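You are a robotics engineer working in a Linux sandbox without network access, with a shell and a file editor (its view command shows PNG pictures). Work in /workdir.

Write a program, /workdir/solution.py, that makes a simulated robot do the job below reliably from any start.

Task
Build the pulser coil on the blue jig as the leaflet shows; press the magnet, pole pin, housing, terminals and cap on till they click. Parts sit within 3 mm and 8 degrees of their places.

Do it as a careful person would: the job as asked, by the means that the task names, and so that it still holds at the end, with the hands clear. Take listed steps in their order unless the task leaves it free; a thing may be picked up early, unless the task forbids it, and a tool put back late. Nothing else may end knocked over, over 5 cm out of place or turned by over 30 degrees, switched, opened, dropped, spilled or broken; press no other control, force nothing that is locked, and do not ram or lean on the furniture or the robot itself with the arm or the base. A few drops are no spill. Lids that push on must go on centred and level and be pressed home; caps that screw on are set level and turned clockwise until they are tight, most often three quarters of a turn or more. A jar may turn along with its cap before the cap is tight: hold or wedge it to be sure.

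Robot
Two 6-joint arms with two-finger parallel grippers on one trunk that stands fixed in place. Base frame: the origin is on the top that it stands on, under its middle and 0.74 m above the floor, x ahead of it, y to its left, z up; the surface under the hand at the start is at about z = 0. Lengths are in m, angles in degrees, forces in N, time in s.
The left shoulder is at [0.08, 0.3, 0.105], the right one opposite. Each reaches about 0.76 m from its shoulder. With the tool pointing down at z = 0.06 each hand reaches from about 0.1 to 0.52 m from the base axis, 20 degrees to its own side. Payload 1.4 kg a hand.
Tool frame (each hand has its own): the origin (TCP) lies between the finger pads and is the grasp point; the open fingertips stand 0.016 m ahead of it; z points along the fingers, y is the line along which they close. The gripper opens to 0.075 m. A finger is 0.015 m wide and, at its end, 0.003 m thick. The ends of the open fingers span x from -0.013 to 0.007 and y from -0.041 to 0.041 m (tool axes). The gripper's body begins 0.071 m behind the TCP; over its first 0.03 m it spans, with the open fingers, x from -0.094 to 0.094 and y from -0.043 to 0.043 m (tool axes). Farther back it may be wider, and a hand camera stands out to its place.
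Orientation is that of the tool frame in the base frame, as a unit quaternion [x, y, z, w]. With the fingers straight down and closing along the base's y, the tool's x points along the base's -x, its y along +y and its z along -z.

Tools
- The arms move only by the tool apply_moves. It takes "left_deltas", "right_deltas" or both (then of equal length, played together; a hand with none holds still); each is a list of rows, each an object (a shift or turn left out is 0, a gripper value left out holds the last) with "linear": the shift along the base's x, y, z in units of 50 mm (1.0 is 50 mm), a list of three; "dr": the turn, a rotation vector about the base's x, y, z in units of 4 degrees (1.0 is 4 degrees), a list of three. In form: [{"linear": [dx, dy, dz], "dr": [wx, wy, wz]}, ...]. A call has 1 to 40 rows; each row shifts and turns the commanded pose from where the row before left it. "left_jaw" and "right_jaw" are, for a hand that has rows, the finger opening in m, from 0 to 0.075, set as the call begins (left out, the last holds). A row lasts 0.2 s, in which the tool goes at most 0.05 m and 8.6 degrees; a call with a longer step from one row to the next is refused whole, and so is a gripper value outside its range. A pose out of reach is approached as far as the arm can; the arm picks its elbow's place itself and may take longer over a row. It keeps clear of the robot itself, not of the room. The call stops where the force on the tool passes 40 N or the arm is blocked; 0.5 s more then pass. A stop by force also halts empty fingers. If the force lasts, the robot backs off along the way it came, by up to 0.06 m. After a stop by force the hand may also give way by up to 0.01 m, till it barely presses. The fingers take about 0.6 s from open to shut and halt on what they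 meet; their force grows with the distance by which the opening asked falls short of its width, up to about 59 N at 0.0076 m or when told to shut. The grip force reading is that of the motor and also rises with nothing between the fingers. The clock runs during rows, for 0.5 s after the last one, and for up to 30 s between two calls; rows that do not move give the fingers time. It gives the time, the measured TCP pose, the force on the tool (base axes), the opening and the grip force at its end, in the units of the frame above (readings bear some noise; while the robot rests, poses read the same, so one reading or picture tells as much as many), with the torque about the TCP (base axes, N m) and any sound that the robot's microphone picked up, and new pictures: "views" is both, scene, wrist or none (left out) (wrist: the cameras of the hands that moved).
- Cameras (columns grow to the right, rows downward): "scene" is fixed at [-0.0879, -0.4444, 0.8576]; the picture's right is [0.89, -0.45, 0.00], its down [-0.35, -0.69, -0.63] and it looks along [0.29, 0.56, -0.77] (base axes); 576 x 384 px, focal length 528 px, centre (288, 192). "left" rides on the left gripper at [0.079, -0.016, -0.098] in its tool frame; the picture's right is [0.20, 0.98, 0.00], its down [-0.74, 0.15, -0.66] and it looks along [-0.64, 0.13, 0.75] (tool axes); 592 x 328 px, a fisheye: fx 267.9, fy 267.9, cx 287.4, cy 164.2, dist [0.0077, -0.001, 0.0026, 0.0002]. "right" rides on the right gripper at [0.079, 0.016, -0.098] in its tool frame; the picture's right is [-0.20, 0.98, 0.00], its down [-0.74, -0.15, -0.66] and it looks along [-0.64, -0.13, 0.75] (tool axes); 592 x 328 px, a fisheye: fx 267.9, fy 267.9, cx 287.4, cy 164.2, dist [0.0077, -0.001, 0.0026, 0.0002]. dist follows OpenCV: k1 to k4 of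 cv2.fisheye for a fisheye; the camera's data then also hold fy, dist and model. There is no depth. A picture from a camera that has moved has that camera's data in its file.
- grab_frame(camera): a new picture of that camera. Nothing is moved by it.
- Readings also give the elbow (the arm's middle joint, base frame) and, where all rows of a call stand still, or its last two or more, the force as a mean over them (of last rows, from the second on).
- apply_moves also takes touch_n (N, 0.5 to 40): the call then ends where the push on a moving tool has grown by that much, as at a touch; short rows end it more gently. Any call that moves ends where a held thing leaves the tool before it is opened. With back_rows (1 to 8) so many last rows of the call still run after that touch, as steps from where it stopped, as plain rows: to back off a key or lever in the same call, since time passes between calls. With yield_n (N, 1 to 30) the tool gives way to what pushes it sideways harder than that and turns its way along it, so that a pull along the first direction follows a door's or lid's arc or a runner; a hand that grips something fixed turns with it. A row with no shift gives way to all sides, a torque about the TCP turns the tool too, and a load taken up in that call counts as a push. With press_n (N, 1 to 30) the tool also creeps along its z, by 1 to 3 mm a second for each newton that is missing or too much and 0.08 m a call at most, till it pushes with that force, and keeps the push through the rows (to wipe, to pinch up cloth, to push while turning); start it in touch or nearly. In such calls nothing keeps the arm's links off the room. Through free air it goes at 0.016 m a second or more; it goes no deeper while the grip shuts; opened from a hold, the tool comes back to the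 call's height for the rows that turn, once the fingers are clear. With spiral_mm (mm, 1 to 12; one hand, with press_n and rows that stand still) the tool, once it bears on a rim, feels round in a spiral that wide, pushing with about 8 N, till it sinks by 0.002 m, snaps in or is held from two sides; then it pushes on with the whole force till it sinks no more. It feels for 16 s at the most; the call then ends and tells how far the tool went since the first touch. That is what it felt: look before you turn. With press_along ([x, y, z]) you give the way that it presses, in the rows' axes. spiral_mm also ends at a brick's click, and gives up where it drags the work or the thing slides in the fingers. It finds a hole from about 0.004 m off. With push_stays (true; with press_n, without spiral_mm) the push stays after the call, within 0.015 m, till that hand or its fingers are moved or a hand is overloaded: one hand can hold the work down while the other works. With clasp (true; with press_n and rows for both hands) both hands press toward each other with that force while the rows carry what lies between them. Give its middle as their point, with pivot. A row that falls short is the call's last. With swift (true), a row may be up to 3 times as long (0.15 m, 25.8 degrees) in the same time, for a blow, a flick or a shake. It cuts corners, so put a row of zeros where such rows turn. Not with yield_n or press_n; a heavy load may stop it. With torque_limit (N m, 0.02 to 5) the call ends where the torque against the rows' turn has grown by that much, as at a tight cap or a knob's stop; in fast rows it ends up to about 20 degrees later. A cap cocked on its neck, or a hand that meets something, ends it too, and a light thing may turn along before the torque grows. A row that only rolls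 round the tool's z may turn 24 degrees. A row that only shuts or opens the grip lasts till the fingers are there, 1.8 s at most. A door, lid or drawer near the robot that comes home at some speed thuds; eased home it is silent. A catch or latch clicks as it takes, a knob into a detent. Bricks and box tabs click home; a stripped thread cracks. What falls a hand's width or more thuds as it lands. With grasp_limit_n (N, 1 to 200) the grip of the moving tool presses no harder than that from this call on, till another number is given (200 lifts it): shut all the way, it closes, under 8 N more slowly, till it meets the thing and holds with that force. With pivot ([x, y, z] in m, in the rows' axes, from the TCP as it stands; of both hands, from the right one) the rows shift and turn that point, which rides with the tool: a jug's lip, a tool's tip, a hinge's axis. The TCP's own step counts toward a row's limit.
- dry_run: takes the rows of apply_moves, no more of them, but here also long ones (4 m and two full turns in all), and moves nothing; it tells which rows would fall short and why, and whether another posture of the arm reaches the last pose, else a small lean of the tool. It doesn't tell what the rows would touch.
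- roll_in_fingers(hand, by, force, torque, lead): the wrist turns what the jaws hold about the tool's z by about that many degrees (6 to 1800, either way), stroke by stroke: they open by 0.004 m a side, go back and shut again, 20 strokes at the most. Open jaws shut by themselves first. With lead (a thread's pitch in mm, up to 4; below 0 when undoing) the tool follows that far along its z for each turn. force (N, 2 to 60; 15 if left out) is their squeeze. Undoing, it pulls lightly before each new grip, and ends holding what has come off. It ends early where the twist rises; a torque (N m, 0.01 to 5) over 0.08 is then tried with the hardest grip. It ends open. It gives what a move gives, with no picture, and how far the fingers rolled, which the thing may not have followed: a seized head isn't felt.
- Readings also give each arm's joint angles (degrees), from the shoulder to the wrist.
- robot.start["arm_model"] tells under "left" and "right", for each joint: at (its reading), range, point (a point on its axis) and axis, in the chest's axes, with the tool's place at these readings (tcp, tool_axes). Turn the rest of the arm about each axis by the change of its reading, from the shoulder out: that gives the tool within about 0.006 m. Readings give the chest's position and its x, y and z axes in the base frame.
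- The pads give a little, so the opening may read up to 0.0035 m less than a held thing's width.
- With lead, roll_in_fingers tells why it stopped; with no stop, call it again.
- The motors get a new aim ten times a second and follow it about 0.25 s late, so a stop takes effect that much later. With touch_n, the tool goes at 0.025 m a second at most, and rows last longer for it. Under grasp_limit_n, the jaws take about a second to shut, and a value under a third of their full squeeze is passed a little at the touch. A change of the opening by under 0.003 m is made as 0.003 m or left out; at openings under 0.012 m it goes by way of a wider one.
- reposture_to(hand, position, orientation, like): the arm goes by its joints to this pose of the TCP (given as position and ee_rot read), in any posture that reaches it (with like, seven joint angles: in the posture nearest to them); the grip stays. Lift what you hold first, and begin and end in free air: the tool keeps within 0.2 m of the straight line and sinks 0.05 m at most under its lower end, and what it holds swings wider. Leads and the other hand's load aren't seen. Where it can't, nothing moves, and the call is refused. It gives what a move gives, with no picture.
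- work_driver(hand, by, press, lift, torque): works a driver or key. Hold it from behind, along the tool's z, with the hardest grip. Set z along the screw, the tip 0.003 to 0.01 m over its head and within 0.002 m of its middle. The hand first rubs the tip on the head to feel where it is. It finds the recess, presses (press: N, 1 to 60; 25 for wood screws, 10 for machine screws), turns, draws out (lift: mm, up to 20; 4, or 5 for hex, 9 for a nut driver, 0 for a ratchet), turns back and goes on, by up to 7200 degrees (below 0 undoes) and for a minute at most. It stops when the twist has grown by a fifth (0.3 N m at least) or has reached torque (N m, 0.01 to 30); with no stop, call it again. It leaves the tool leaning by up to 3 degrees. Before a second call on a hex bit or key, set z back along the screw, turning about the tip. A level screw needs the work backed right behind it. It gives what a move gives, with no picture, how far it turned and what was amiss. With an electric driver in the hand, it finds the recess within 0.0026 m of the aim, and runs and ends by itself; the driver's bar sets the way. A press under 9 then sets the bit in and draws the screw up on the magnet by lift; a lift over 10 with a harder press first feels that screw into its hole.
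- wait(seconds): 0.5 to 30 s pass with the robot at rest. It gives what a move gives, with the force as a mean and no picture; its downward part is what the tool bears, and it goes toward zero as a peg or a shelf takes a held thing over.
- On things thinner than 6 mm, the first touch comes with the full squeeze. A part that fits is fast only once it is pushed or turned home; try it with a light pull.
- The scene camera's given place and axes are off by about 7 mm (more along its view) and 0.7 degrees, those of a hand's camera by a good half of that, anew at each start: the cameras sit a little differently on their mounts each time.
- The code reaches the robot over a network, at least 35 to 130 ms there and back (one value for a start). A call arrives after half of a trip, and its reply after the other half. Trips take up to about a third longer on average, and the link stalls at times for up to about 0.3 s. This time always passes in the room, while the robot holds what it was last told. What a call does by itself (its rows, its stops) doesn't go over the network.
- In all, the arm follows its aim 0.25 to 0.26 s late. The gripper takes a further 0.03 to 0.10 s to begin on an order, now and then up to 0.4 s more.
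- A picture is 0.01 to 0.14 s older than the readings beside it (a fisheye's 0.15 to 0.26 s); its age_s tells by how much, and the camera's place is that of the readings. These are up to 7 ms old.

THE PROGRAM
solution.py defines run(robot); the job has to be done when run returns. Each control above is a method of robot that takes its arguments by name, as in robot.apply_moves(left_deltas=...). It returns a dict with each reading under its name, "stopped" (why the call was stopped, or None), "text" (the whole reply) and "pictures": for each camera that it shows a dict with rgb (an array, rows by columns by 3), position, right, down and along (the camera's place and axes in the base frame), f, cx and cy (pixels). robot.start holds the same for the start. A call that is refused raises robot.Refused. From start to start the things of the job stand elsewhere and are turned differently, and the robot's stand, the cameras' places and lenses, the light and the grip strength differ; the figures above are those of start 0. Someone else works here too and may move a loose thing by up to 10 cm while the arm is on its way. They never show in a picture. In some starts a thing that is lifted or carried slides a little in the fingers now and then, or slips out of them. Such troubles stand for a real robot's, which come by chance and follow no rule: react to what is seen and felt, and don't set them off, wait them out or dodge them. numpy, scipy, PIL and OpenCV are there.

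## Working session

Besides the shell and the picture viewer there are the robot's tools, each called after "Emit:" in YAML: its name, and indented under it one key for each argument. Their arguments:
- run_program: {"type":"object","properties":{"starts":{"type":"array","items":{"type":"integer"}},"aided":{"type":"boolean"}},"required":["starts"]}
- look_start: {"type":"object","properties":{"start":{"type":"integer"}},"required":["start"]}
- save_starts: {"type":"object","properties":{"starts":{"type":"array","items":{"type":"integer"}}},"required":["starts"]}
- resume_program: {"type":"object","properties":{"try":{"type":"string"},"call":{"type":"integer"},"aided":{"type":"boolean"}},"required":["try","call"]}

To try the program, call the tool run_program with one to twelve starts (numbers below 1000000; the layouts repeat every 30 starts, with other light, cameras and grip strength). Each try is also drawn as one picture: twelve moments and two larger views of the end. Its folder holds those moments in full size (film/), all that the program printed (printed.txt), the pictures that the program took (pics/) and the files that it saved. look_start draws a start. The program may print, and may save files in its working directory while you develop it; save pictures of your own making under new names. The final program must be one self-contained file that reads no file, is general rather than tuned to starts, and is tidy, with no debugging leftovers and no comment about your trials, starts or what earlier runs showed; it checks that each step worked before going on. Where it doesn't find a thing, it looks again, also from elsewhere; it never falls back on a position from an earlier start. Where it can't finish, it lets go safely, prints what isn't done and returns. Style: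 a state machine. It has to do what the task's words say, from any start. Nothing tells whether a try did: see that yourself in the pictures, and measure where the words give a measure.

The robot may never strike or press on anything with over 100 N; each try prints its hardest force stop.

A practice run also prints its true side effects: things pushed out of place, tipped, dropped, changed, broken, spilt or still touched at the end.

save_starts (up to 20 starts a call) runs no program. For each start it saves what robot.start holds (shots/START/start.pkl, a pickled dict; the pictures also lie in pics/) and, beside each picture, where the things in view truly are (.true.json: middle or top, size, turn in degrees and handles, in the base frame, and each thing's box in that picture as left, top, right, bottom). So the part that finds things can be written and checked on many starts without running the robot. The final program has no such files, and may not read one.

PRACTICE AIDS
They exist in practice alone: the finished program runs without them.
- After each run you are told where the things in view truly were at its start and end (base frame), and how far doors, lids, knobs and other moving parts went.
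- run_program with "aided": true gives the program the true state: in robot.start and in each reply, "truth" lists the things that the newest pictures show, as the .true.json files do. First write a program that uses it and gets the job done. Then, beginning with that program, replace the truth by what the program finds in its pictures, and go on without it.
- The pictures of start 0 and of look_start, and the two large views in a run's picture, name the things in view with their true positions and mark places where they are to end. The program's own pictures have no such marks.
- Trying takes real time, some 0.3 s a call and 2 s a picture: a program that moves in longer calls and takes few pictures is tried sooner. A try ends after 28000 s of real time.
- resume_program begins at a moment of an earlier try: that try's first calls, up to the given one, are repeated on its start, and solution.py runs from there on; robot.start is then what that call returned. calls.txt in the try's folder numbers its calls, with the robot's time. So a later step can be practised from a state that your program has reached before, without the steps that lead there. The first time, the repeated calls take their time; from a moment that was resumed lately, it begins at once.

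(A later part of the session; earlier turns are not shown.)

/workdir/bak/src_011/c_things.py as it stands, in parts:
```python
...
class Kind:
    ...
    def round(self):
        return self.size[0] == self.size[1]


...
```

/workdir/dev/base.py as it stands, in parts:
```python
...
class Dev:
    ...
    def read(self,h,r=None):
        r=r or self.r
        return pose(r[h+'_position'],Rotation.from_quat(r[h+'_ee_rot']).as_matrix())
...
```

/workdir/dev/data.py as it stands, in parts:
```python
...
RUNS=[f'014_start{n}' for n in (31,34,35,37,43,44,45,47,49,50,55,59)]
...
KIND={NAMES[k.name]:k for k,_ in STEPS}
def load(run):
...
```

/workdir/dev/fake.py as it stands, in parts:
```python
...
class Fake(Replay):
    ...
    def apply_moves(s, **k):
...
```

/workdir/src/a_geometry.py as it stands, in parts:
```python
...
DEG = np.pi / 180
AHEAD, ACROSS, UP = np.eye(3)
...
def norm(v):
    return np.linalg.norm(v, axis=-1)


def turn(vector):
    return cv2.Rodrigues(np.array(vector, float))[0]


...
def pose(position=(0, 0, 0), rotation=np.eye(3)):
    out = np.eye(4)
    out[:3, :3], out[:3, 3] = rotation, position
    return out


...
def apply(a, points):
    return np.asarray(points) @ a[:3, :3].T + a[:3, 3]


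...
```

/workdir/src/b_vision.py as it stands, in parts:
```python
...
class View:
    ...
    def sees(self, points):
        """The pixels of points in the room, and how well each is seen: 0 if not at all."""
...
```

```bash
cd /workdir && cat dev/hooks.py dev/build.py dev/r dev/d dev/show.py dev/u2.py dev/data.py dev/sub.py dev/fake.py dev/aid.py dev/pe.py; ls runs | tr '\n' ' '
```

```text
import pickle, time, traceback
np.set_printoptions(precision=1, suppress=True, linewidth=170)
U = np.r_[[1e3] * 3, [57.3] * 3]
class Recorder:
    def __init__(self, robot):
        self.robot, self.start, self.Refused = robot, robot.start, robot.Refused
        self.log = [('start', {}, dict(robot.start))]; self.truth = robot.start.get('truth'); self.n = 0; self.all = list(self.truth or [])
    def __getattr__(self, name):
        def f(**kw):
            r = getattr(self.robot, name)(**kw)
            self.log.append((name, kw, dict(r))); self.n += 1
            if r.get('truth') and r.get('pictures'):
                self.truth = r['truth']
                self.all = [t for t in self.all if not any(u['name'] == t['name'] and (('terminal' not in t['name'] and 'plug' not in t['name']) or norm(np.subtract(u['centre'], t['centre'])) < .01) for u in self.truth)] + self.truth
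            extra = [l for l in r['text'].split('\n') if not l.startswith(('left_', 'right_', 'chest', 'clock', 'stops so far', 'pictures')) and 'joints allow' not in l]
            if extra and (name != 'dry_run' or 'short by' in r['text']) and name != 'grab_frame': dbg('    ##', name, r.get('stopped') or '', ' | '.join(extra)[:300 if name != 'dry_run' else 120])
            return r
        return f
class Replay:
    class Refused(Exception): pass
    class End(BaseException): pass
    def __init__(self, path):
        self.log = pickle.load(open(path, 'rb')); self.start = self.log[0][2]; self.i = 0
    def __getattr__(self, name):
        def f(**kw):
            self.i += 1
            if self.i >= len(self.log) or self.log[self.i][0] != name: raise Replay.End(f'{self.i} {name}')
            return self.log[self.i][2]
        return f
REC = JOB = None; LINES = []; SHOTS = []; LAST = [None]; VIEWS = []
def dbg(*a):
    LINES.append(f'[{REC.n}] ' + ' '.join(f'{x:.2f}' if isinstance(x, float) else ' '.join(str(x).split(' ')) for x in a))
NAMES = {'bracket': 'coil bracket', 'magnet': 'round magnet', 'pole pin': 'pole pin', 'bobbin': 'wound bobbin', 'housing': 'coil housing', 'terminal': 'green terminal', 'cap': 'red pole cap'}
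def truth_of(kind, near):
    c = [t for t in REC.truth or [] if t['name'] == NAMES[kind.name]]
    return min(c, key=lambda t: norm(t['centre'] - near)) if c else None
def true_jig():
    yp = min([t for t in REC.all if t['name'] == 'yellow plug'], key=lambda t: t['centre'][1])['centre']
    return np.array([yp[0] - .061, yp[1] - .322, JIG_TOP])
_match = match
def match(view, shape, expected, ways, blockers, *a, **k):
    m = _match(view, shape, expected, ways, blockers, *a, **k)
    LAST[0] = (m, expected, blockers)
    return m
_photo = Cell.photo
def photo(self, arm):
    v = _photo(self, arm); v.n = REC.n; VIEWS.append([v.n, v.pose, arm.opening, inverse(arm.camera.local()), STATE[0], JOB.kind.name if len(self.built) < 8 else ''])
    return v
Cell.photo = photo
_sight = Cell.sight
def sight(self, arm, view, thing, *a, **k):
    r = _sight(self, arm, view, thing, *a, **k)
    m, e, bl = LAST[0]; VIEWS[-1][1] = view.pose
    name = thing.kind.name if thing.kind else 'jig' if thing is self.jig else 'fingers'
    if m:
        s = ''
        if thing.kind:
            p = thing.pose(); t = truth_of(thing.kind, p[:3, 3]); j = self.jig.pose()[:3, 3]
            s = f' at {(p[:3, 3] - j * [1, 1, 0]) * 1e3} tilt {tilt_of(p) / DEG:.1f}' + (f" true {(t['centre'] - true_jig() * [1, 1, 0]) * 1e3} {t['tilt']}" if t else '')
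        dbg(f'  {arm.name[0]} see', name, 'ok' if r else 'NO', f'sc {m.score:.2f} sh {m.share:.2f} su {m.surprise:.0f}', gap(view.pose @ e, view.pose @ m.place) * U, s)
        SHOTS.append((REC.n, getattr(view, 'n', 0), arm.name, name, bool(r), m.score, Outline(view, thing.shape, m.place, bl).at.astype(np.float32), m.place))
    else: dbg(f'  {arm.name[0]} see', name, 'out of view')
    return r
Cell.sight = sight
STATE = ['']
def _wrap(cls, name, after=None, before=None):
    f = getattr(cls, name)
    def g(self, *a, **k):
        if before: before(self, *a, **k)
        try: r = f(self, *a, **k)
        except Setback as s:
            if before: dbg('!!! setback', s)
            raise
        if after: after(self, r, *a, **k)
        return r
    setattr(cls, name, g)
import io, zlib, base64
CKPT = {}; RESUME = None
class _P(pickle.Pickler):
    def persistent_id(self, o):
        if o is REC: return ('g', 'REC')
        if isinstance(o, type) and globals().get(o.__name__) is o and o.__module__ == __name__: return ('g', o.__name__)
        for i, (k, _) in enumerate(STEPS):
            if o is k: return ('k', i)
            if o is k.shape: return ('s', i)
        if isinstance(o, Shape): return ('j', 0) if o is JIG else ('b', BOARDS.index(o)) if o in BOARDS else ('f', 0)
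class _U(pickle.Unpickler):
    def persistent_load(self, p):
        return globals()[p[1]] if p[0] == 'g' else STEPS[p[1]][0] if p[0] == 'k' else STEPS[p[1]][0].shape if p[0] == 's' else JIG if p[0] == 'j' else BOARDS[p[1]] if p[0] == 'b' else finger_shape(20)
def _save(n):
    b = io.BytesIO(); _P(b).dump((n, JOB, REC.all)); CKPT[REC.n] = zlib.compress(b.getvalue())
def _enter(n):
    def f(self):
        if n == STATE[0] == 'INSERT': return
        STATE[0] = n; _save(n); dbg('==', n, self.kind.name if len(self.cell.built) < 8 else '', f'cpu {time.process_time():.0f}')
    return f
def _state(tag):
    j = JOB; a = j.arm
    dbg('   ', tag, 'off', j.off_seat() * U, 'F', a.force, 'lag', (gap(a.reading, a.aim) * U)[:3], 'w', a.opening * 1e3)
def install():
    for s in State:
        if hasattr(Job, s.name.lower()): _wrap(Job, s.name.lower(), before=_enter(s.name))
    _wrap(Arm, 'lower', lambda s, r, *a: _state('lowered') if STATE[0] not in ('GRASP', 'SET_DOWN') else dbg('    floor', r, 'tips', apply(s.pose(), FINGERTIP)[:, 2] * 1e3, s.force, s.lag * 1e3))
    _wrap(Job, 'check_grip', lambda s, r: STATE[0] == 'GRASP' and dbg('    grip', s.arm.opening * 1e3, s.arm.value('gripper_force'), '' if s.arm.held else gap(s.part.pose() @ s.plan.grip, s.arm.pose()) * U))
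    _wrap(Arm, 'push', lambda s, r, j, p, f: _state(f'push {f} {r}'))
    _wrap(Finder, 'leads', lambda s, r, k, c: r and r[0].merit > -.12 and dbg('    lead', k.name, *[f'{l.merit:.2f} {((l.place[:3, 3] - JOB.cell.jig.position * [1, 1, 0]) * 1e3).round()} t{tilt_of(l.place) / DEG:.0f}' + (f' h{bearing(l.place[:3, 2]) / DEG:.0f}' if l.place[2, 2] < .5 else '') for l in r[:3] if l.merit > -.12]))
    _wrap(Planner, 'best', lambda s, p: dbg('  plan', p.arm.name, 'at', s.place[:3, 3] * 1e3, 'tilt', round(tilt_of(s.place) / DEG), 'lean', round(np.arcsin((s.place @ p.grip)[2, 0]) / DEG), 'heading', round(bearing((s.place @ p.grip)[:3, 1]) / DEG - 90), 'w', round(p.width * 1e3), round(p.opening * 1e3), 'cost', float(p.cost), 'risk', float(s.risk(s.place @ p.grip, p.width, p.opening)),
        *(('seat heading', round(bearing((s.seat @ p.hold)[:3, 1]) / DEG - 90)) if p.hold is not None else ('spot', p.spot[:3, 3] * 1e3, round(np.arcsin(p.spot[2, 0]) / DEG)))))
def run(robot):
    global REC, JOB
    REC = Recorder(robot); t0 = time.time(); install()
    try:
        if RESUME:
            n, JOB, REC.all = _U(io.BytesIO(zlib.decompress(base64.b64decode(RESUME)))).load()
            for a in JOB.cell.arms: a.fingers.shape = a.finger_shape()
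            JOB.find_jig = lambda: (JOB.__dict__.pop('find_jig'), State[n])[1]
        else: JOB = Job(REC)
        JOB.run()
    except Exception: dbg(traceback.format_exc()); print(LINES[-1][-300:])
    finally:
        dbg(f'real {time.time() - t0:.0f} s cpu {time.process_time():.0f}')
        if not isinstance(robot, Replay): pickle.dump(REC.log, open('log.pkl', 'wb'))
        pickle.dump(CKPT, open('ckpt.pkl', 'wb'))
        pickle.dump(SHOTS, open('shots.pkl', 'wb')); pickle.dump((VIEWS, JOB.cell.jig and JOB.cell.jig.pose()), open('views.pkl', 'wb')); open('dbg.txt', 'w').write('\n'.join(LINES) + '\n')
# build.py [extra dev files...] [RUN:CALL]   -> solution.py (dev build);  build.py final -> plain program
import sys, glob, pickle, base64, os
os.chdir('/workdir')
s = ''.join(open(f).read() for f in sorted(glob.glob('src/*.py')))
if sys.argv[1:] != ['final']:
    s += open('dev/hooks.py').read()
    for a in sys.argv[1:]:
        if ':' in a:
            run, n = a.split(':'); s += f"RESUME = {base64.b64encode(pickle.load(open(f'runs/{run}/ckpt.pkl', 'rb'))[int(n)])!r}\n"
        else: s += open(f'dev/{a}.py').read()
compile(s, 'solution.py', 'exec'); open('solution.py', 'w').write(s)
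#!/bin/bash
# dev/r RUN a b [exclude-regex] [width]
/workdir/dev/d $1 400 | awk -F'[][]' -v a=$2 -v b=$3 '$2>=a && $2<=b' | grep -v "see jig\|see fing${4:+\\|$4}" | sed 's/ cpu [0-9]*//; s/ lag \[[^]]*\]//; s/## apply_moves/##/; s/ sh [0-9.]*//' | uniq | cut -c1-${5:-150}
#!/bin/bash
tr -s ' ' < /workdir/runs/$1/dbg.txt | sed 's/\[ /[/g; s/ \]/]/g' | cut -c1-${2:-170}
import sys, pickle, numpy as np, cv2
run = sys.argv[1]; ns = [int(a) for a in sys.argv[2].split(',')]
half = int(sys.argv[3]) if len(sys.argv) > 3 else 110
log = pickle.load(open(f'runs/{run}/log.pkl', 'rb')); shots = pickle.load(open(sys.argv[4] if len(sys.argv) > 4 else f'runs/{run}/shots.pkl', 'rb'))
size = 500 if len(ns) <= 2 else 380
tiles = []
for n in ns:
    ss = [s for s in shots if s[1] == n]
    pic = list(log[n][2]['pictures'].values())[0]['rgb']
    main = [s for s in ss if s[3] not in ('jig', 'fingers')] or ss
    c = main[0][6].reshape(-1, 2).mean(0) if main and half < 160 else np.array(pic.shape[1::-1]) / 2
    z = size / 2 / half
    M = np.array([[1 / z, 0, c[0] - half], [0, 1 / z, c[1] - half]])
    o = cv2.warpAffine(np.asarray(pic, np.uint8), M, (size, size), flags=cv2.INTER_CUBIC | cv2.WARP_INVERSE_MAP)[..., ::-1].copy()
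    for k, s in enumerate(ss):
        col = [(0, 255, 0), (0, 255, 255), (255, 0, 255), (255, 255, 0)][k % 4] if s[4] else (0, 0, 255)
        for p in s[6][:, ::2].reshape(-1, 2):
            q = ((p - c + half) * z).round().astype(int)
            if 0 <= q.min() and q.max() < size: o[q[1], q[0]] = col
    o = np.ascontiguousarray(o[::-1, ::-1]); cv2.putText(o, str(n), (5, 18), 0, .6, (255, 255, 255), 2); tiles.append(o)
w = min(len(ns), 4)
while len(tiles) % w: tiles.append(0 * tiles[0])
cv2.imwrite('tmp/o.png', np.vstack([np.hstack(tiles[i:i + w]) for i in range(0, len(tiles), w)]))
import pickle,glob,json,sys
for _f in sorted(glob.glob('/workdir/src/*.py')): exec(compile(open(_f).read(),_f,'exec'))
np.set_printoptions(precision=2,suppress=True,linewidth=170)
def crop(im,c,half,zoom,flip=True,gamma=1.0):
    M=np.array([[1/zoom,0,c[0]-half],[0,1/zoom,c[1]-half]])
    o=cv2.warpAffine(np.asarray(im).astype(np.uint8),M,(int(round(2*half*zoom)),)*2,flags=cv2.INTER_CUBIC|cv2.WARP_INVERSE_MAP)[...,::-1]
    if gamma!=1: o=(255*(o/255.)**gamma).astype(np.uint8)
    return np.ascontiguousarray(o[::-1,::-1] if flip else o)
def sheet(ims,cols,path='/workdir/tmp/a.png'):
    ims=list(ims)
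    while len(ims)%cols: ims.append(np.zeros_like(ims[0]))
    cv2.imwrite(path,np.vstack([np.hstack(ims[i:i+cols]) for i in range(0,len(ims),cols)]))
def loadlog(p): return pickle.load(open(f'/workdir/runs/{p}/log.pkl','rb'))
exec(open('/workdir/dev/u2.py').read())
RUNS=[f'014_start{n}' for n in (31,34,35,37,43,44,45,47,49,50,55,59)]
NAMES = {'bracket': 'coil bracket', 'magnet': 'round magnet', 'pole pin': 'pole pin', 'bobbin': 'wound bobbin', 'housing': 'coil housing', 'terminal': 'green terminal', 'cap': 'red pole cap'}
KIND={NAMES[k.name]:k for k,_ in STEPS}
def load(run):
    L=loadlog(run); V,J=pickle.load(open(f'/workdir/runs/{run}/views.pkl','rb')); out=[]
    yp=min([t for e in L for t in e[2].get('truth') or [] if t['name']=='yellow plug'],key=lambda t:t['centre'][1],default=None)
    off=(J[:3,3]-[yp['centre'][0]-.061,yp['centre'][1]-.322,0])*[1,1,0] if yp else 0
    for n,p,w,tool,state,kind in V:
        (h,pic),=L[n][2]['pictures'].items(); v=View(pic); v.pose=p; v.blockers=[(finger_shape(round(w*1e3,1)),tool,.8*MM)]
        v.n,v.state,v.kind,v.hand=n,state,kind,h
        v.truth=[dict(t,centre=np.array(t['centre'])+off) for t in L[n][2].get('truth') or [] if 'size' in t and 'yaw' in t]; out.append(v)
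    return out,J
def truths(views):
    T=[]
    for v in views:
        for t in v.truth:
            if not any(u['name']==t['name'] and norm(u['centre']-t['centre'])<.008 for u in T): T.append(t)
    return T
def sub(f,a,b):
    f='/workdir/'+f; s=open(f).read(); assert s.count(a)==1,(f,a,s.count(a)); open(f,'w').write(s.replace(a,b))
def between(f,a,z,b):
    f='/workdir/'+f; s=open(f).read(); assert s.count(a)==1,(f,a,s.count(a)); i=s.index(a); j=s.index(z,i+len(a)); open(f,'w').write(s[:i]+b+s[j:])
# kinematic stand-in to catch plain errors before a real run
import pickle, sys, os
os.chdir('/workdir/tmp'); exec(compile(open('/workdir/solution.py').read(), '/workdir/solution.py', 'exec'))
class Fake(Replay):
    def __init__(s, n):
        s.start = pickle.load(open(f'/workdir/runs/{n}/log.pkl', 'rb'))[0][2]; s.r = dict(s.start); s.r['text'] = ''
        s.cmd = {h: pose(s.r[h + '_position'], Rotation.from_quat(s.r[h + '_ee_rot']).as_matrix()) for h in ('left', 'right')}
    def apply_moves(s, **k):
        s.r = dict(s.r, stopped=None, text='')
        for h in s.cmd:
            for d in k.get(h + '_deltas', []): s.cmd[h] = shifted(s.cmd[h], np.r_[np.array(d['linear']) * .05, np.array(d['dr']) * 4 * DEG])
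            p = s.cmd[h].copy()
            if JOB.plan and JOB.arm.name == h and JOB.arm.held and STATE[0] in ('INSERT', 'PRESS'):
                p[2, 3] = max(p[2, 3], JOB.above_seat(0)[2, 3])
                if p[2, 3] - s.cmd[h][2, 3] > .02: s.r['text'] = 'heard: snap'
            s.r[h + '_position'] = p[:3, 3]; s.r[h + '_ee_rot'] = Rotation.from_matrix(p[:3, :3]).as_quat()
            q = [a for a in JOB.cell.arms if a.name == h][0].chain.solve(p); s.r[h + '_joint angles'] = np.insert(q / DEG, 2, 0)
            if h + '_jaw' in k: s.r[h + '_gripper_width'] = k[h + '_jaw'] or JOB.plan.width
        return s.r
    def grab_frame(s, camera): return s.r
    def dry_run(s, **k): return {'text': ''}
Cell.sight = lambda *a, **k: True
run(Fake(sys.argv[1]))

def leads(self, kind, count):
    c = self.cell; off = c.jig.position - true_jig()
    L = [Lead(kind, pose(t['centre'] + off, turn(UP * t['yaw'] * DEG) @ turn(AHEAD * t['tilt'] * DEG)), .2) for t in REC.all if t['name'] == NAMES[kind.name]]
    return [l for l in L if not any(l.near(p.position, .005) for p in c.loose)]
Finder.leads = leads
Finder.bench = lambda s: Bench(s.points[0, 0], np.uint8(np.abs(s.points[..., 1]) < .25), np.uint8(s.points[..., 0] > true_jig()[0] + .19))
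Finder.find_boards = lambda s: None
Cell.glimpse_jig = lambda *a: None
Cell.sight_held = lambda *a: None
# perception eval: pe.py survey|close [runs]
exec(open('/workdir/dev/data.py').read())
import time
from multiprocessing import Pool
np.set_printoptions(precision=0,suppress=True,linewidth=170); cv2.setNumThreads(1)
def mkcell(J):
    c=Cell.__new__(Cell); c.belief=Belief(); c.jig=Thing(c.belief,J,spread(1,1),jig_shape()); c.boards,c.loose,c.built,c.backdrop=[],[],[],None; return c
def judge(kind,m,p,T,opts):
    ts=[t for t in T if t['name']==NAMES[kind.name]]
    if p is None or not ts: return f'!!{kind.name}:none'
    t=min(ts,key=lambda t:norm(t['centre']-p[:3,3])); e=(p[:3,3]-t['centre'])*1e3; tt=t['tilt']%180 if kind in(MAGNET,BOBBIN) else t['tilt']; dt=tilt_of(p)/DEG-tt
    riv=max([a for a,q in opts if min(norm(u['centre']-q[:3,3]) for u in ts)>.02],default=0)
    bad=norm(e[:2])>10 or abs(e[2])>2.5 or abs(dt)>4
    return ('!!' if bad else '')+f'{kind.name[:3]} {m*100:.0f}/{riv*100:.0f}'+(f' {e} t{tilt_of(p)/DEG:.0f}/{tt}' if bad or tt>3 else '')
def tile(v,kind,p,txt):
    c=v.project(p[:3,3]); h=max(24,kind.radius*1.5*268/norm(p[:3,3]-v.pose[:3,3])); z=80/h; im=crop(v.rgb,c,h,z,flip=False,gamma=.8)
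    for q in ((Outline(v,kind.shape,inverse(v.pose)@p,[]).at[:,::3].reshape(-1,2)-c+h)*z).round().astype(int):
        if 0<=q.min() and q.max()<160: im[q[1],q[0]]=(0,255,255)
    im=np.ascontiguousarray(im[::-1,::-1]); cv2.putText(im,txt,(2,11),0,.4,(255,255,255)); return im
def tiles(f,run,kind,m,p,T):
    o=[]; t=[t for t in T if t['name']==NAMES[kind.name]]
    for q,txt in ((p,f'{run[-2:]} {kind.name[:3]} {m*100:.0f}'),(pose(min(t,key=lambda t:0 if p is None else norm(t['centre']-p[:3,3]))['centre']) if t else None,'true')):
        vs=[] if q is None else f.best_views(apply(q,kind.shape.corners[::7]),1)
        o.append(tile(vs[0],kind,q,txt) if vs else np.zeros((160,160,3),np.uint8))
    return o
def part(f,kind,count=6):
    L=f.leads(kind,count); f.options=[(l.merit,l.place) for l in L]; return f.options[0] if L else (0,None)
Finder.part=part
def one(run):
    ims=[]
    V,J=load(run); S=[v for v in V if v.state in('SURVEY','CALIBRATE')]; T=truths(S); c=mkcell(J); t0=time.time(); out=[]
    f=Finder(c,S,spread(2.5,.5),J[:3,3],(.3,.38)); c.backdrop=f.backdrop(); c.boards=[Thing(c.belief,p,spread(1,1),s) for s,p in f.boards()]
    for b,n in zip(c.boards,('long','short')):
        t=[t for t in T if n in t['name']][0]; e=(b.position-t['centre'])[:2]*1e3; d=wrapped(bearing(b.pose()[:3,0])-(t['yaw']+90)*DEG)/DEG; d=(d+90)%180-90 if n=='long' else d
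        if norm(e)>6 or abs(d)>2: out.append(f'{n} {e} {d:.1f}')
    if MODE=='survey':
        f=Finder(c,S,spread(2.5,.5),J[:3,3],(.3,.38))
        for kind in (CAP,TERMINAL,TERMINAL,BRACKET,HOUSING,BOBBIN,MAGNET,PIN):
            m,p=f.part(kind); out.append(judge(kind,m,p,T,f.options))
            if '!!' in out[-1]: ims+=tiles(f,run,kind,m,p,T)
            if p is not None: c.loose.append(Thing(c.belief,p,spread(1,1),kind.shape,kind=kind))
    else:
        I=[v for v in V if v.state=='INSPECT']; i=0
        while i<len(I):
            vs=[I[i]]+[v for v in I[i+1:i+2] if v.kind==I[i].kind and v.n==I[i].n+2]; i+=len(vs); kind=KIND[NAMES[vs[0].kind]]; T=truths(vs)
            ts=[t for t in T if t['name']==NAMES[kind.name]]
            if not ts or (ONLY and kind.name[:3] not in ONLY): continue
            t=min(ts,key=lambda t:norm(vs[0].project(t['centre'])-[287,105])); c.loose=[]; keep=c.boards
            f=Finder(c,vs,spread(1.5,.3),t['centre'],(.06,.06))
            c.boards=[Thing(c.belief,f.fit(b.shape,b.pose(),spread((4,4,.1),(.05,.05,1)),vs,True)[0].pose(),spread(1,1),b.shape) for b in keep]
            f=Finder(c,vs,spread(1.5,.3),t['centre'],(.06,.06))
            for k in (CAP,TERMINAL,TERMINAL,BRACKET,HOUSING,BOBBIN,MAGNET,PIN):
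                if k is not kind and not any(u['name']==NAMES[k.name] and norm(u['centre']-t['centre'])<.09 for u in T): continue
                m,p=f.part(k,3)
                if k is kind and (k is not TERMINAL or p is not None and norm(p[:3,3]-t['centre'])<.016):
                    out.append(judge(kind,m,p,T,f.options))
                    if '!!' in out[-1] or ONLY: ims+=tiles(f,run,kind,m,p,T)[:2-bool(ONLY)]
                if p is not None and m>.42: c.loose.append(Thing(c.belief,p,spread(1,1),k.shape,kind=k))
            c.boards=keep
    return f'{run[-2:]} {time.time()-t0:.0f}s '+' | '.join(out),ims
MODE,*ONLY=sys.argv[1].split(',')
if __name__=='__main__':
    with Pool(2) as P:
        I=[]
        for r,i in P.imap(one,[r if '_' in r else '014_start'+r for r in sys.argv[2:]] or RUNS): print(r,flush=True); I+=i
    if I: sheet(I[:56],8)
003_start14 004_start0 005_start0 005_start22 005_start3 006_start14 006_start21 006_start25 007_start22 007_start24 008_start0 008_start22 008_start24 008_start9 009_start9 010_start33 010_start36 010_start41 011_start33 011_start36 011_start41 012_start33 013_start36 014_start31 014_start34 014_start35 014_start37 014_start43 014_start44 014_start45 014_start47 014_start49 014_start50 014_start55 014_start59 015_start14 015_start17 015_start2 015_start5 015_start6 015_start7 
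```

View /workdir/tmp/a.png

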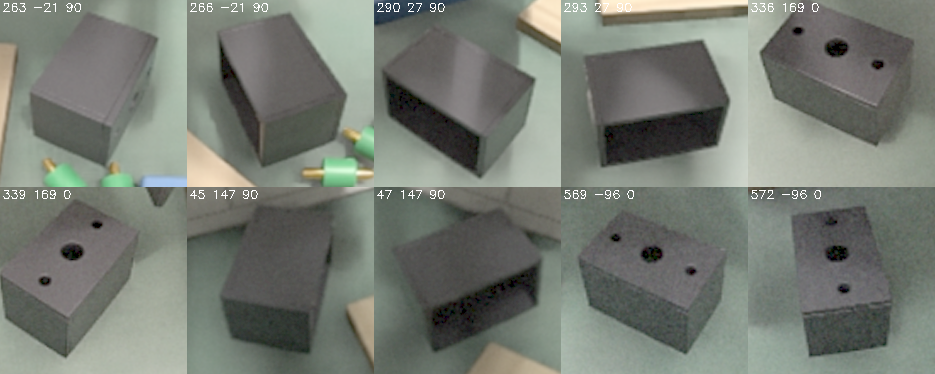

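```bash
cd /workdir && cat tmp/h.py; ls runs/015_start7 bak; cp -r src bak/src_015; df -h . | tail -1; du -sh runs
```

```text
exec(open('/workdir/dev/data.py').read())
ims=[]
for run,ns in (('015_start14',(263,266,290,293,336,339)),('014_start35',None),('015_start2',(569,572))):
    V,J=load(run)
    for v in V:
        if (v.n in ns if ns else v.kind=='housing' and v.state=='INSPECT'):
            for t in v.truth:
                if 'hous' in t['name']:
                    c=v.project(t['centre']); im=crop(v.rgb,c,55,1.7,gamma=.45); cv2.putText(im,f'{v.n} {t["yaw"]:.0f} {t["tilt"]}',(2,11),0,.4,(255,255,255)); ims.append(im)
                    x,y=c.astype(int); w=np.s_[y-8:y+8,x-8:x+8]; print(run,v.n,v.rgb[w].mean((0,1)),'black',v.paints['black'][w].mean().round(2),'grey',v.paints['grey'][w].mean().round(2))
sheet(ims,5)
bak:
src_011
src_1024

runs/015_start7:
calls.txt
ckpt.pkl
dbg.txt
film
film.png
log.pkl
pics
printed.txt
shots.pkl
solution.py
views.pkl
/dev/vda        252G  3.6G   78G   5% /
2.0G	runs
```

```bash
cd /workdir && sed -n 112,122p runs/015_start5/calls.txt | cut -c1-200; python3 - <<'E'
import pickle
L=pickle.load(open('/workdir/runs/015_start5/log.pkl','rb'))
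for n in (117,118,119,120):
    print(n,L[n][0],{k:(len(v) if isinstance(v,list) else v) for k,v in L[n][1].items()}); print('\n'.join(l for l in L[n][2]['text'].split('\n') if not l.startswith(('right_','chest')))[:900])
E
cat > solution.py <<'E'
import numpy as np
def show(tag, r, h='left'):
    print(tag, r.get('stopped'), np.round(r[h+'_position'],4), np.round(r[h+'_ee_rot'],3), r[h+'_joint angles'], r[h+'_ft_force'], [l[:200] for l in r['text'].split('\n') if not l.startswith(('left_','right_','chest','stops'))])
def run(robot):
    s = robot.start; show('start', s)
    from scipy.spatial.transform import Rotation as R
    p = np.array(s['left_position']); q = R.from_quat(s['left_ee_rot'])
    r = robot.apply_moves(left_deltas=[{'linear':[0,0,.1]}]*3); show('up', r)
    out = p[:2]-[.08,.3]; out/=np.linalg.norm(out); ax=np.cross([*out,0],[0,0,1])
    goal = p+[0,0,.02]; q2 = R.from_rotvec(ax*np.radians(15))*q
    try:
        r = robot.reposture_to(hand='left', position=goal.tolist(), orientation=q2.as_quat().tolist(), like=list(s['left_joint angles']))
        print('goal', goal, q2.as_quat().round(3)); show('rep', r)
    except robot.Refused as e: print('refused', e)
    r = robot.apply_moves(left_deltas=[{}]*2); show('rest', r)
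    for d in (1,-1,-1,1):
        r = robot.apply_moves(left_deltas=[{'linear':[-.1*d,0,.1*d]}]*2+[{}]*2); show(f'wig{d}', r)
E
```

```text
112 163.0 s dry_run
113 165.8 s apply_moves
114 165.8 s grab_frame
115 199.0 s apply_moves
116 199.3 s dry_run
117 203.1 s apply_moves
118 203.4 s dry_run
119 204.1 s apply_moves
120 204.3 s dry_run
121 205.1 s apply_moves
122 205.2 s dry_run
117 apply_moves {'left_deltas': 17, 'left_jaw': 0.075}
clock: 203.1
left_position: [0.4466, 0.2329, 0.0905]
left_ee_rot: [-0.002, 0.985, 0.173, -0.016]
left_ft_force: [1.9, 1.6, 0.0]
left_wrist_torque: [0.02, 0.04, 0.0]
left_gripper_width: 0.075
left_gripper_force: 0.0
left_joint angles: [15.8, 46.9, 0.0, 49.3, 91.3, 108.6, 17.2]
left_elbow: [0.2649, 0.2421, 0.286]
left joints allow a turn about the tool's z of: [0.0, 0.0]
stops so far: 1, the hardest at 51 N
stopped in row 17 (left hand): the force on the tool passed its limit at 51 N (the readings are from after the stop); the commanded pose is now the measured one
118 dry_run {'left_deltas': 14}
every row is in reach
119 apply_moves {'left_deltas': 17, 'left_jaw': 0.075}
clock: 204.1
left_position: [0.4508, 0.2299, 0.0881]
left_ee_rot: [-0.004, 0.986, 0.164, -0.008]
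left_ft_force: [0.0, 1.0, 1.1]
left_wrist_torque: [0.04, 0.01, 0.02]
left_gripper_width: 0.075
left_gripper_force: 0.0
left_joint angles: [15.8, 46.9, 0.0, 49.3, 90.1, 107.8, 17.2]
left_elbow: [0.265, 0.2419, 0.2849]
left hand out of reach, approached as far as the arm can: row 1 (row 1: joint 4 at its end (1 is at the shoulder); short by 0.017 m and 4.0 degrees)
left joints allow a turn about the tool's z of: [0.0, 0.0]
stops so far: 1, the hardest at 51 N
120 dry_run {'left_deltas': 13}
every row is in reach
```

Emit:
resume_program:
  try: "015_start5"
  call: 119
  aided: true

```text
start 5: the program ran to its end; ended at 213 s after 7 calls; force stops 1, the hardest at 51 N; side effects: none; picture: runs/016_start5/film.png
truly, at the start (base frame, m): coil bracket middle [0.465, 0.106, 0.006], turned 106.0 degrees; wound bobbin middle [0.157, 0.047, 0.007], turned 34.0 degrees; round magnet middle [0.434, 0.12, 0.005], turned -178.0 degrees; pole pin middle [0.436, 0.198, 0.013], turned -163.0 degrees; coil housing middle [0.45, -0.181, 0.015], turned 147.0 degrees; green terminal middle [0.231, -0.273, 0.013], turned 120.0 degrees; green terminal middle [0.241, -0.335, 0.013], turned -28.0 degrees; red pole cap middle [0.437, -0.069, 0.006], turned 12.0 degrees; yellow plug middle [0.401, 0.288, 0.007], turned -90.0 degrees; white plug middle [0.401, 0.352, 0.007], turned -90.0 degrees; yellow plug middle [0.401, 0.232, 0.007], turned -90.0 degrees; short parts board middle [0.352, -0.262, 0.009], turned -92.0 degrees; white plug middle [0.401, 0.408, 0.007], turned -90.0 degrees; yellow lead middle [0.285, 0.26, 0.003]; white lead middle [0.285, 0.38, 0.003]; green plug middle [0.401, 0.47, 0.006], turned -90.0 degrees
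truly, at the end (base frame, m): coil bracket middle [0.557, 0.096, 0.006], turned 112.0 degrees; wound bobbin middle [0.157, 0.047, 0.007], turned 34.0 degrees; round magnet middle [0.434, 0.12, 0.005], turned -178.0 degrees; pole pin middle [0.436, 0.198, 0.013], turned -163.0 degrees; coil housing middle [0.45, -0.181, 0.015], turned 147.0 degrees; green terminal middle [0.231, -0.273, 0.013], turned 120.0 degrees; green terminal middle [0.241, -0.335, 0.013], turned -28.0 degrees; red pole cap middle [0.437, -0.069, 0.006], turned 12.0 degrees; yellow plug middle [0.401, 0.232, 0.007], turned -90.0 degrees; yellow plug middle [0.401, 0.288, 0.007], turned -90.0 degrees; white plug middle [0.401, 0.352, 0.007], turned -90.0 degrees; short parts board middle [0.352, -0.262, 0.009], turned -92.0 degrees; yellow lead middle [0.285, 0.26, 0.003]; white plug middle [0.401, 0.408, 0.007], turned -90.0 degrees; long parts board middle [0.317, 0.071, 0.005], turned -79.0 degrees; white lead middle [0.285, 0.38, 0.003]
start None [0.4506 0.2299 0.0882] [-0.004  0.986  0.164 -0.008] [15.8, 46.9, 0.0, 49.3, 90.1, 107.8, 17.2] [-0.1, 2.0, 1.1] ['clock: 204.1', 'left hand out of reach, approached as far as the arm can: row 1 (row 1: joint 4 at its end (1 is at the shoulder); short by 0.017 m and 4.0 degrees)', "left joints allow a turn about the tool's z of: [0.0, 0.0]"]
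up None [0.4506 0.2299 0.0883] [-0.004  0.986  0.164 -0.008] [15.8, 46.9, 0.0, 49.3, 90.1, 107.8, 17.2] [0.5, 0.3, 1.3] ['clock: 205.2', 'left hand out of reach, approached as far as the arm can: row 1 (row 1: joint 4 at its end (1 is at the shoulder); short by 0.005 m and 0.0 degrees)', "left joints allow a turn about the tool's z of: [0.0, 0.0]"]
goal [0.4506 0.2299 0.1082] [-0.025  0.983  0.138  0.118]
rep None [0.4522 0.23   0.1076] [-0.026  0.983  0.137  0.119] [16.1, 29.5, 0.0, 71.5, 70.3, 109.1, 17.7] [1.6, -0.9, 1.2] ['clock: 206.3']
rest None [0.4521 0.2299 0.1074] [-0.026  0.983  0.137  0.119] [16.1, 29.6, 0.0, 71.5, 70.3, 109.1, 17.7] [1.1, -0.1, 0.1] ['clock: 207.2', "left joints allow a turn about the tool's z of: [140.0, -100.0]"]
wig1 None [0.4421 0.2299 0.1168] [-0.024  0.983  0.137  0.118] [16.6, 27.4, 0.0, 72.6, 71.6, 109.1, 18.0] [0.3, 0.3, -0.7] ['clock: 208.6', "left joints allow a turn about the tool's z of: [140.0, -100.0]"]
wig-1 None [0.4485 0.229  0.1096] [-0.025  0.983  0.137  0.117] [16.4, 29.1, 0.0, 71.7, 71.0, 109.1, 17.9] [-0.6, 0.1, -0.2] ['clock: 209.9', "left joints allow a turn about the tool's z of: [140.0, -100.0]"]
wig-1 None [0.4586 0.2281 0.0984] [-0.024  0.983  0.137  0.118] [16.2, 31.4, 0.0, 70.7, 69.4, 109.1, 17.6] [-0.7, 0.4, -0.7] ['clock: 211.2', "left joints allow a turn about the tool's z of: [140.0, -100.0]"]
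wig1 None [0.4509 0.2291 0.1063] [-0.023  0.983  0.137  0.118] [16.3, 29.4, 0.0, 72.0, 70.1, 109.1, 17.7] [-0.7, 0.0, 0.2] ['clock: 212.6', "left joints allow a turn about the tool's z of: [140.0, -100.0]"]
```

```bash
cd /workdir
python3 - <<'E'
import pickle,glob,collections
C=collections.Counter()
for f in glob.glob('/workdir/runs/01[15]*/log.pkl'):
    for e in pickle.load(open(f,'rb')):
        for l in e[2]['text'].split('\n'):
            if l.startswith('heard'): C[l]+=1
print(C)
E
cat > tmp/p1.py <<'E'
exec(open('/workdir/dev/data.py').read())
import collections
S=collections.defaultdict(list)
for run in RUNS+[f'015_start{n}' for n in (2,5,6,7,14,17)]:
    V,J=load(run)
    for v in [v for v in V if v.state in('SURVEY','INSPECT')][:40]:
        red, green, blue = cv2.split(np.log(cv2.GaussianBlur(v.rgb, (0, 0), 0.8) + 6)); light=(red+green+blue)/3
        P=v.paints; w=P['bench'][::4,::4]**2+1e-4
        around=cv2.GaussianBlur(light[::4,::4]*w,(0,0),10)/cv2.GaussianBlur(w,(0,0),10)
        L=light-cv2.resize(around,light.shape[::-1])
        if (P['wood']>.8).sum()>3000: S['wood'].append([np.median(L[P['wood']>.8]),0,0])
        for t in v.truth:
            if t['name'] in KIND and t['centre'][2]<.03:
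                k=KIND[t['name']]; p=pose(t['centre'],turn(UP*t['yaw']*DEG)); pts=apply(p,k.shape.corners*(.5 if k.round else .4)); px,s=v.sees(pts)
                if s.min()>.5: S[k.name].append([np.median(cv2.remap(a,px[None],None,1)) for a in (L,P['grey'],P[k.paint])])
        v.__dict__.pop('paints'); v.__dict__.pop('evened')
for k,a in S.items(): print(k,len(a),*[np.percentile(np.array(a)[:,i],[2,10,50,90,98]) for i in range(3)])
E
python3 tmp/p1.py
```

```text
Counter({'heard: snap': 33, 'heard: pop': 1, 'heard: snap, pop, pop': 1})
wood 509 [-0.05  0.2   0.42  0.57  0.69] [0. 0. 0. 0. 0.] [0. 0. 0. 0. 0.]
terminal 307 [-1.22 -0.97 -0.6  -0.05  0.38] [0.   0.   0.   0.   0.01] [0.   0.33 0.98 1.   1.  ]
cap 158 [-1.19 -0.93 -0.27 -0.01  0.29] [0. 0. 0. 0. 0.] [0.39 0.97 1.   1.   1.  ]
bracket 137 [-1.2  -0.12  0.5   0.79  0.91] [0.07 0.85 0.97 1.   1.  ] [0.   0.   0.95 0.99 1.  ]
magnet 163 [-1.33 -1.09 -0.52 -0.25 -0.1 ] [0.04 0.16 0.93 1.   1.  ] [0.02 0.22 0.75 1.   1.  ]
housing 122 [-1.17 -1.03 -0.56 -0.25 -0.04] [0.5  0.77 1.   1.   1.  ] [0.   0.05 0.83 1.   1.  ]
bobbin 110 [-0.66 -0.15  0.47  0.81  1.01] [0.01 0.21 0.89 1.   1.  ] [0.   0.01 0.82 1.   1.  ]
pole pin 152 [-0.58 -0.4  -0.11  0.26  0.5 ] [0.02 0.03 0.11 0.63 1.  ] [0.01 0.09 0.6  0.84 0.88]
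```

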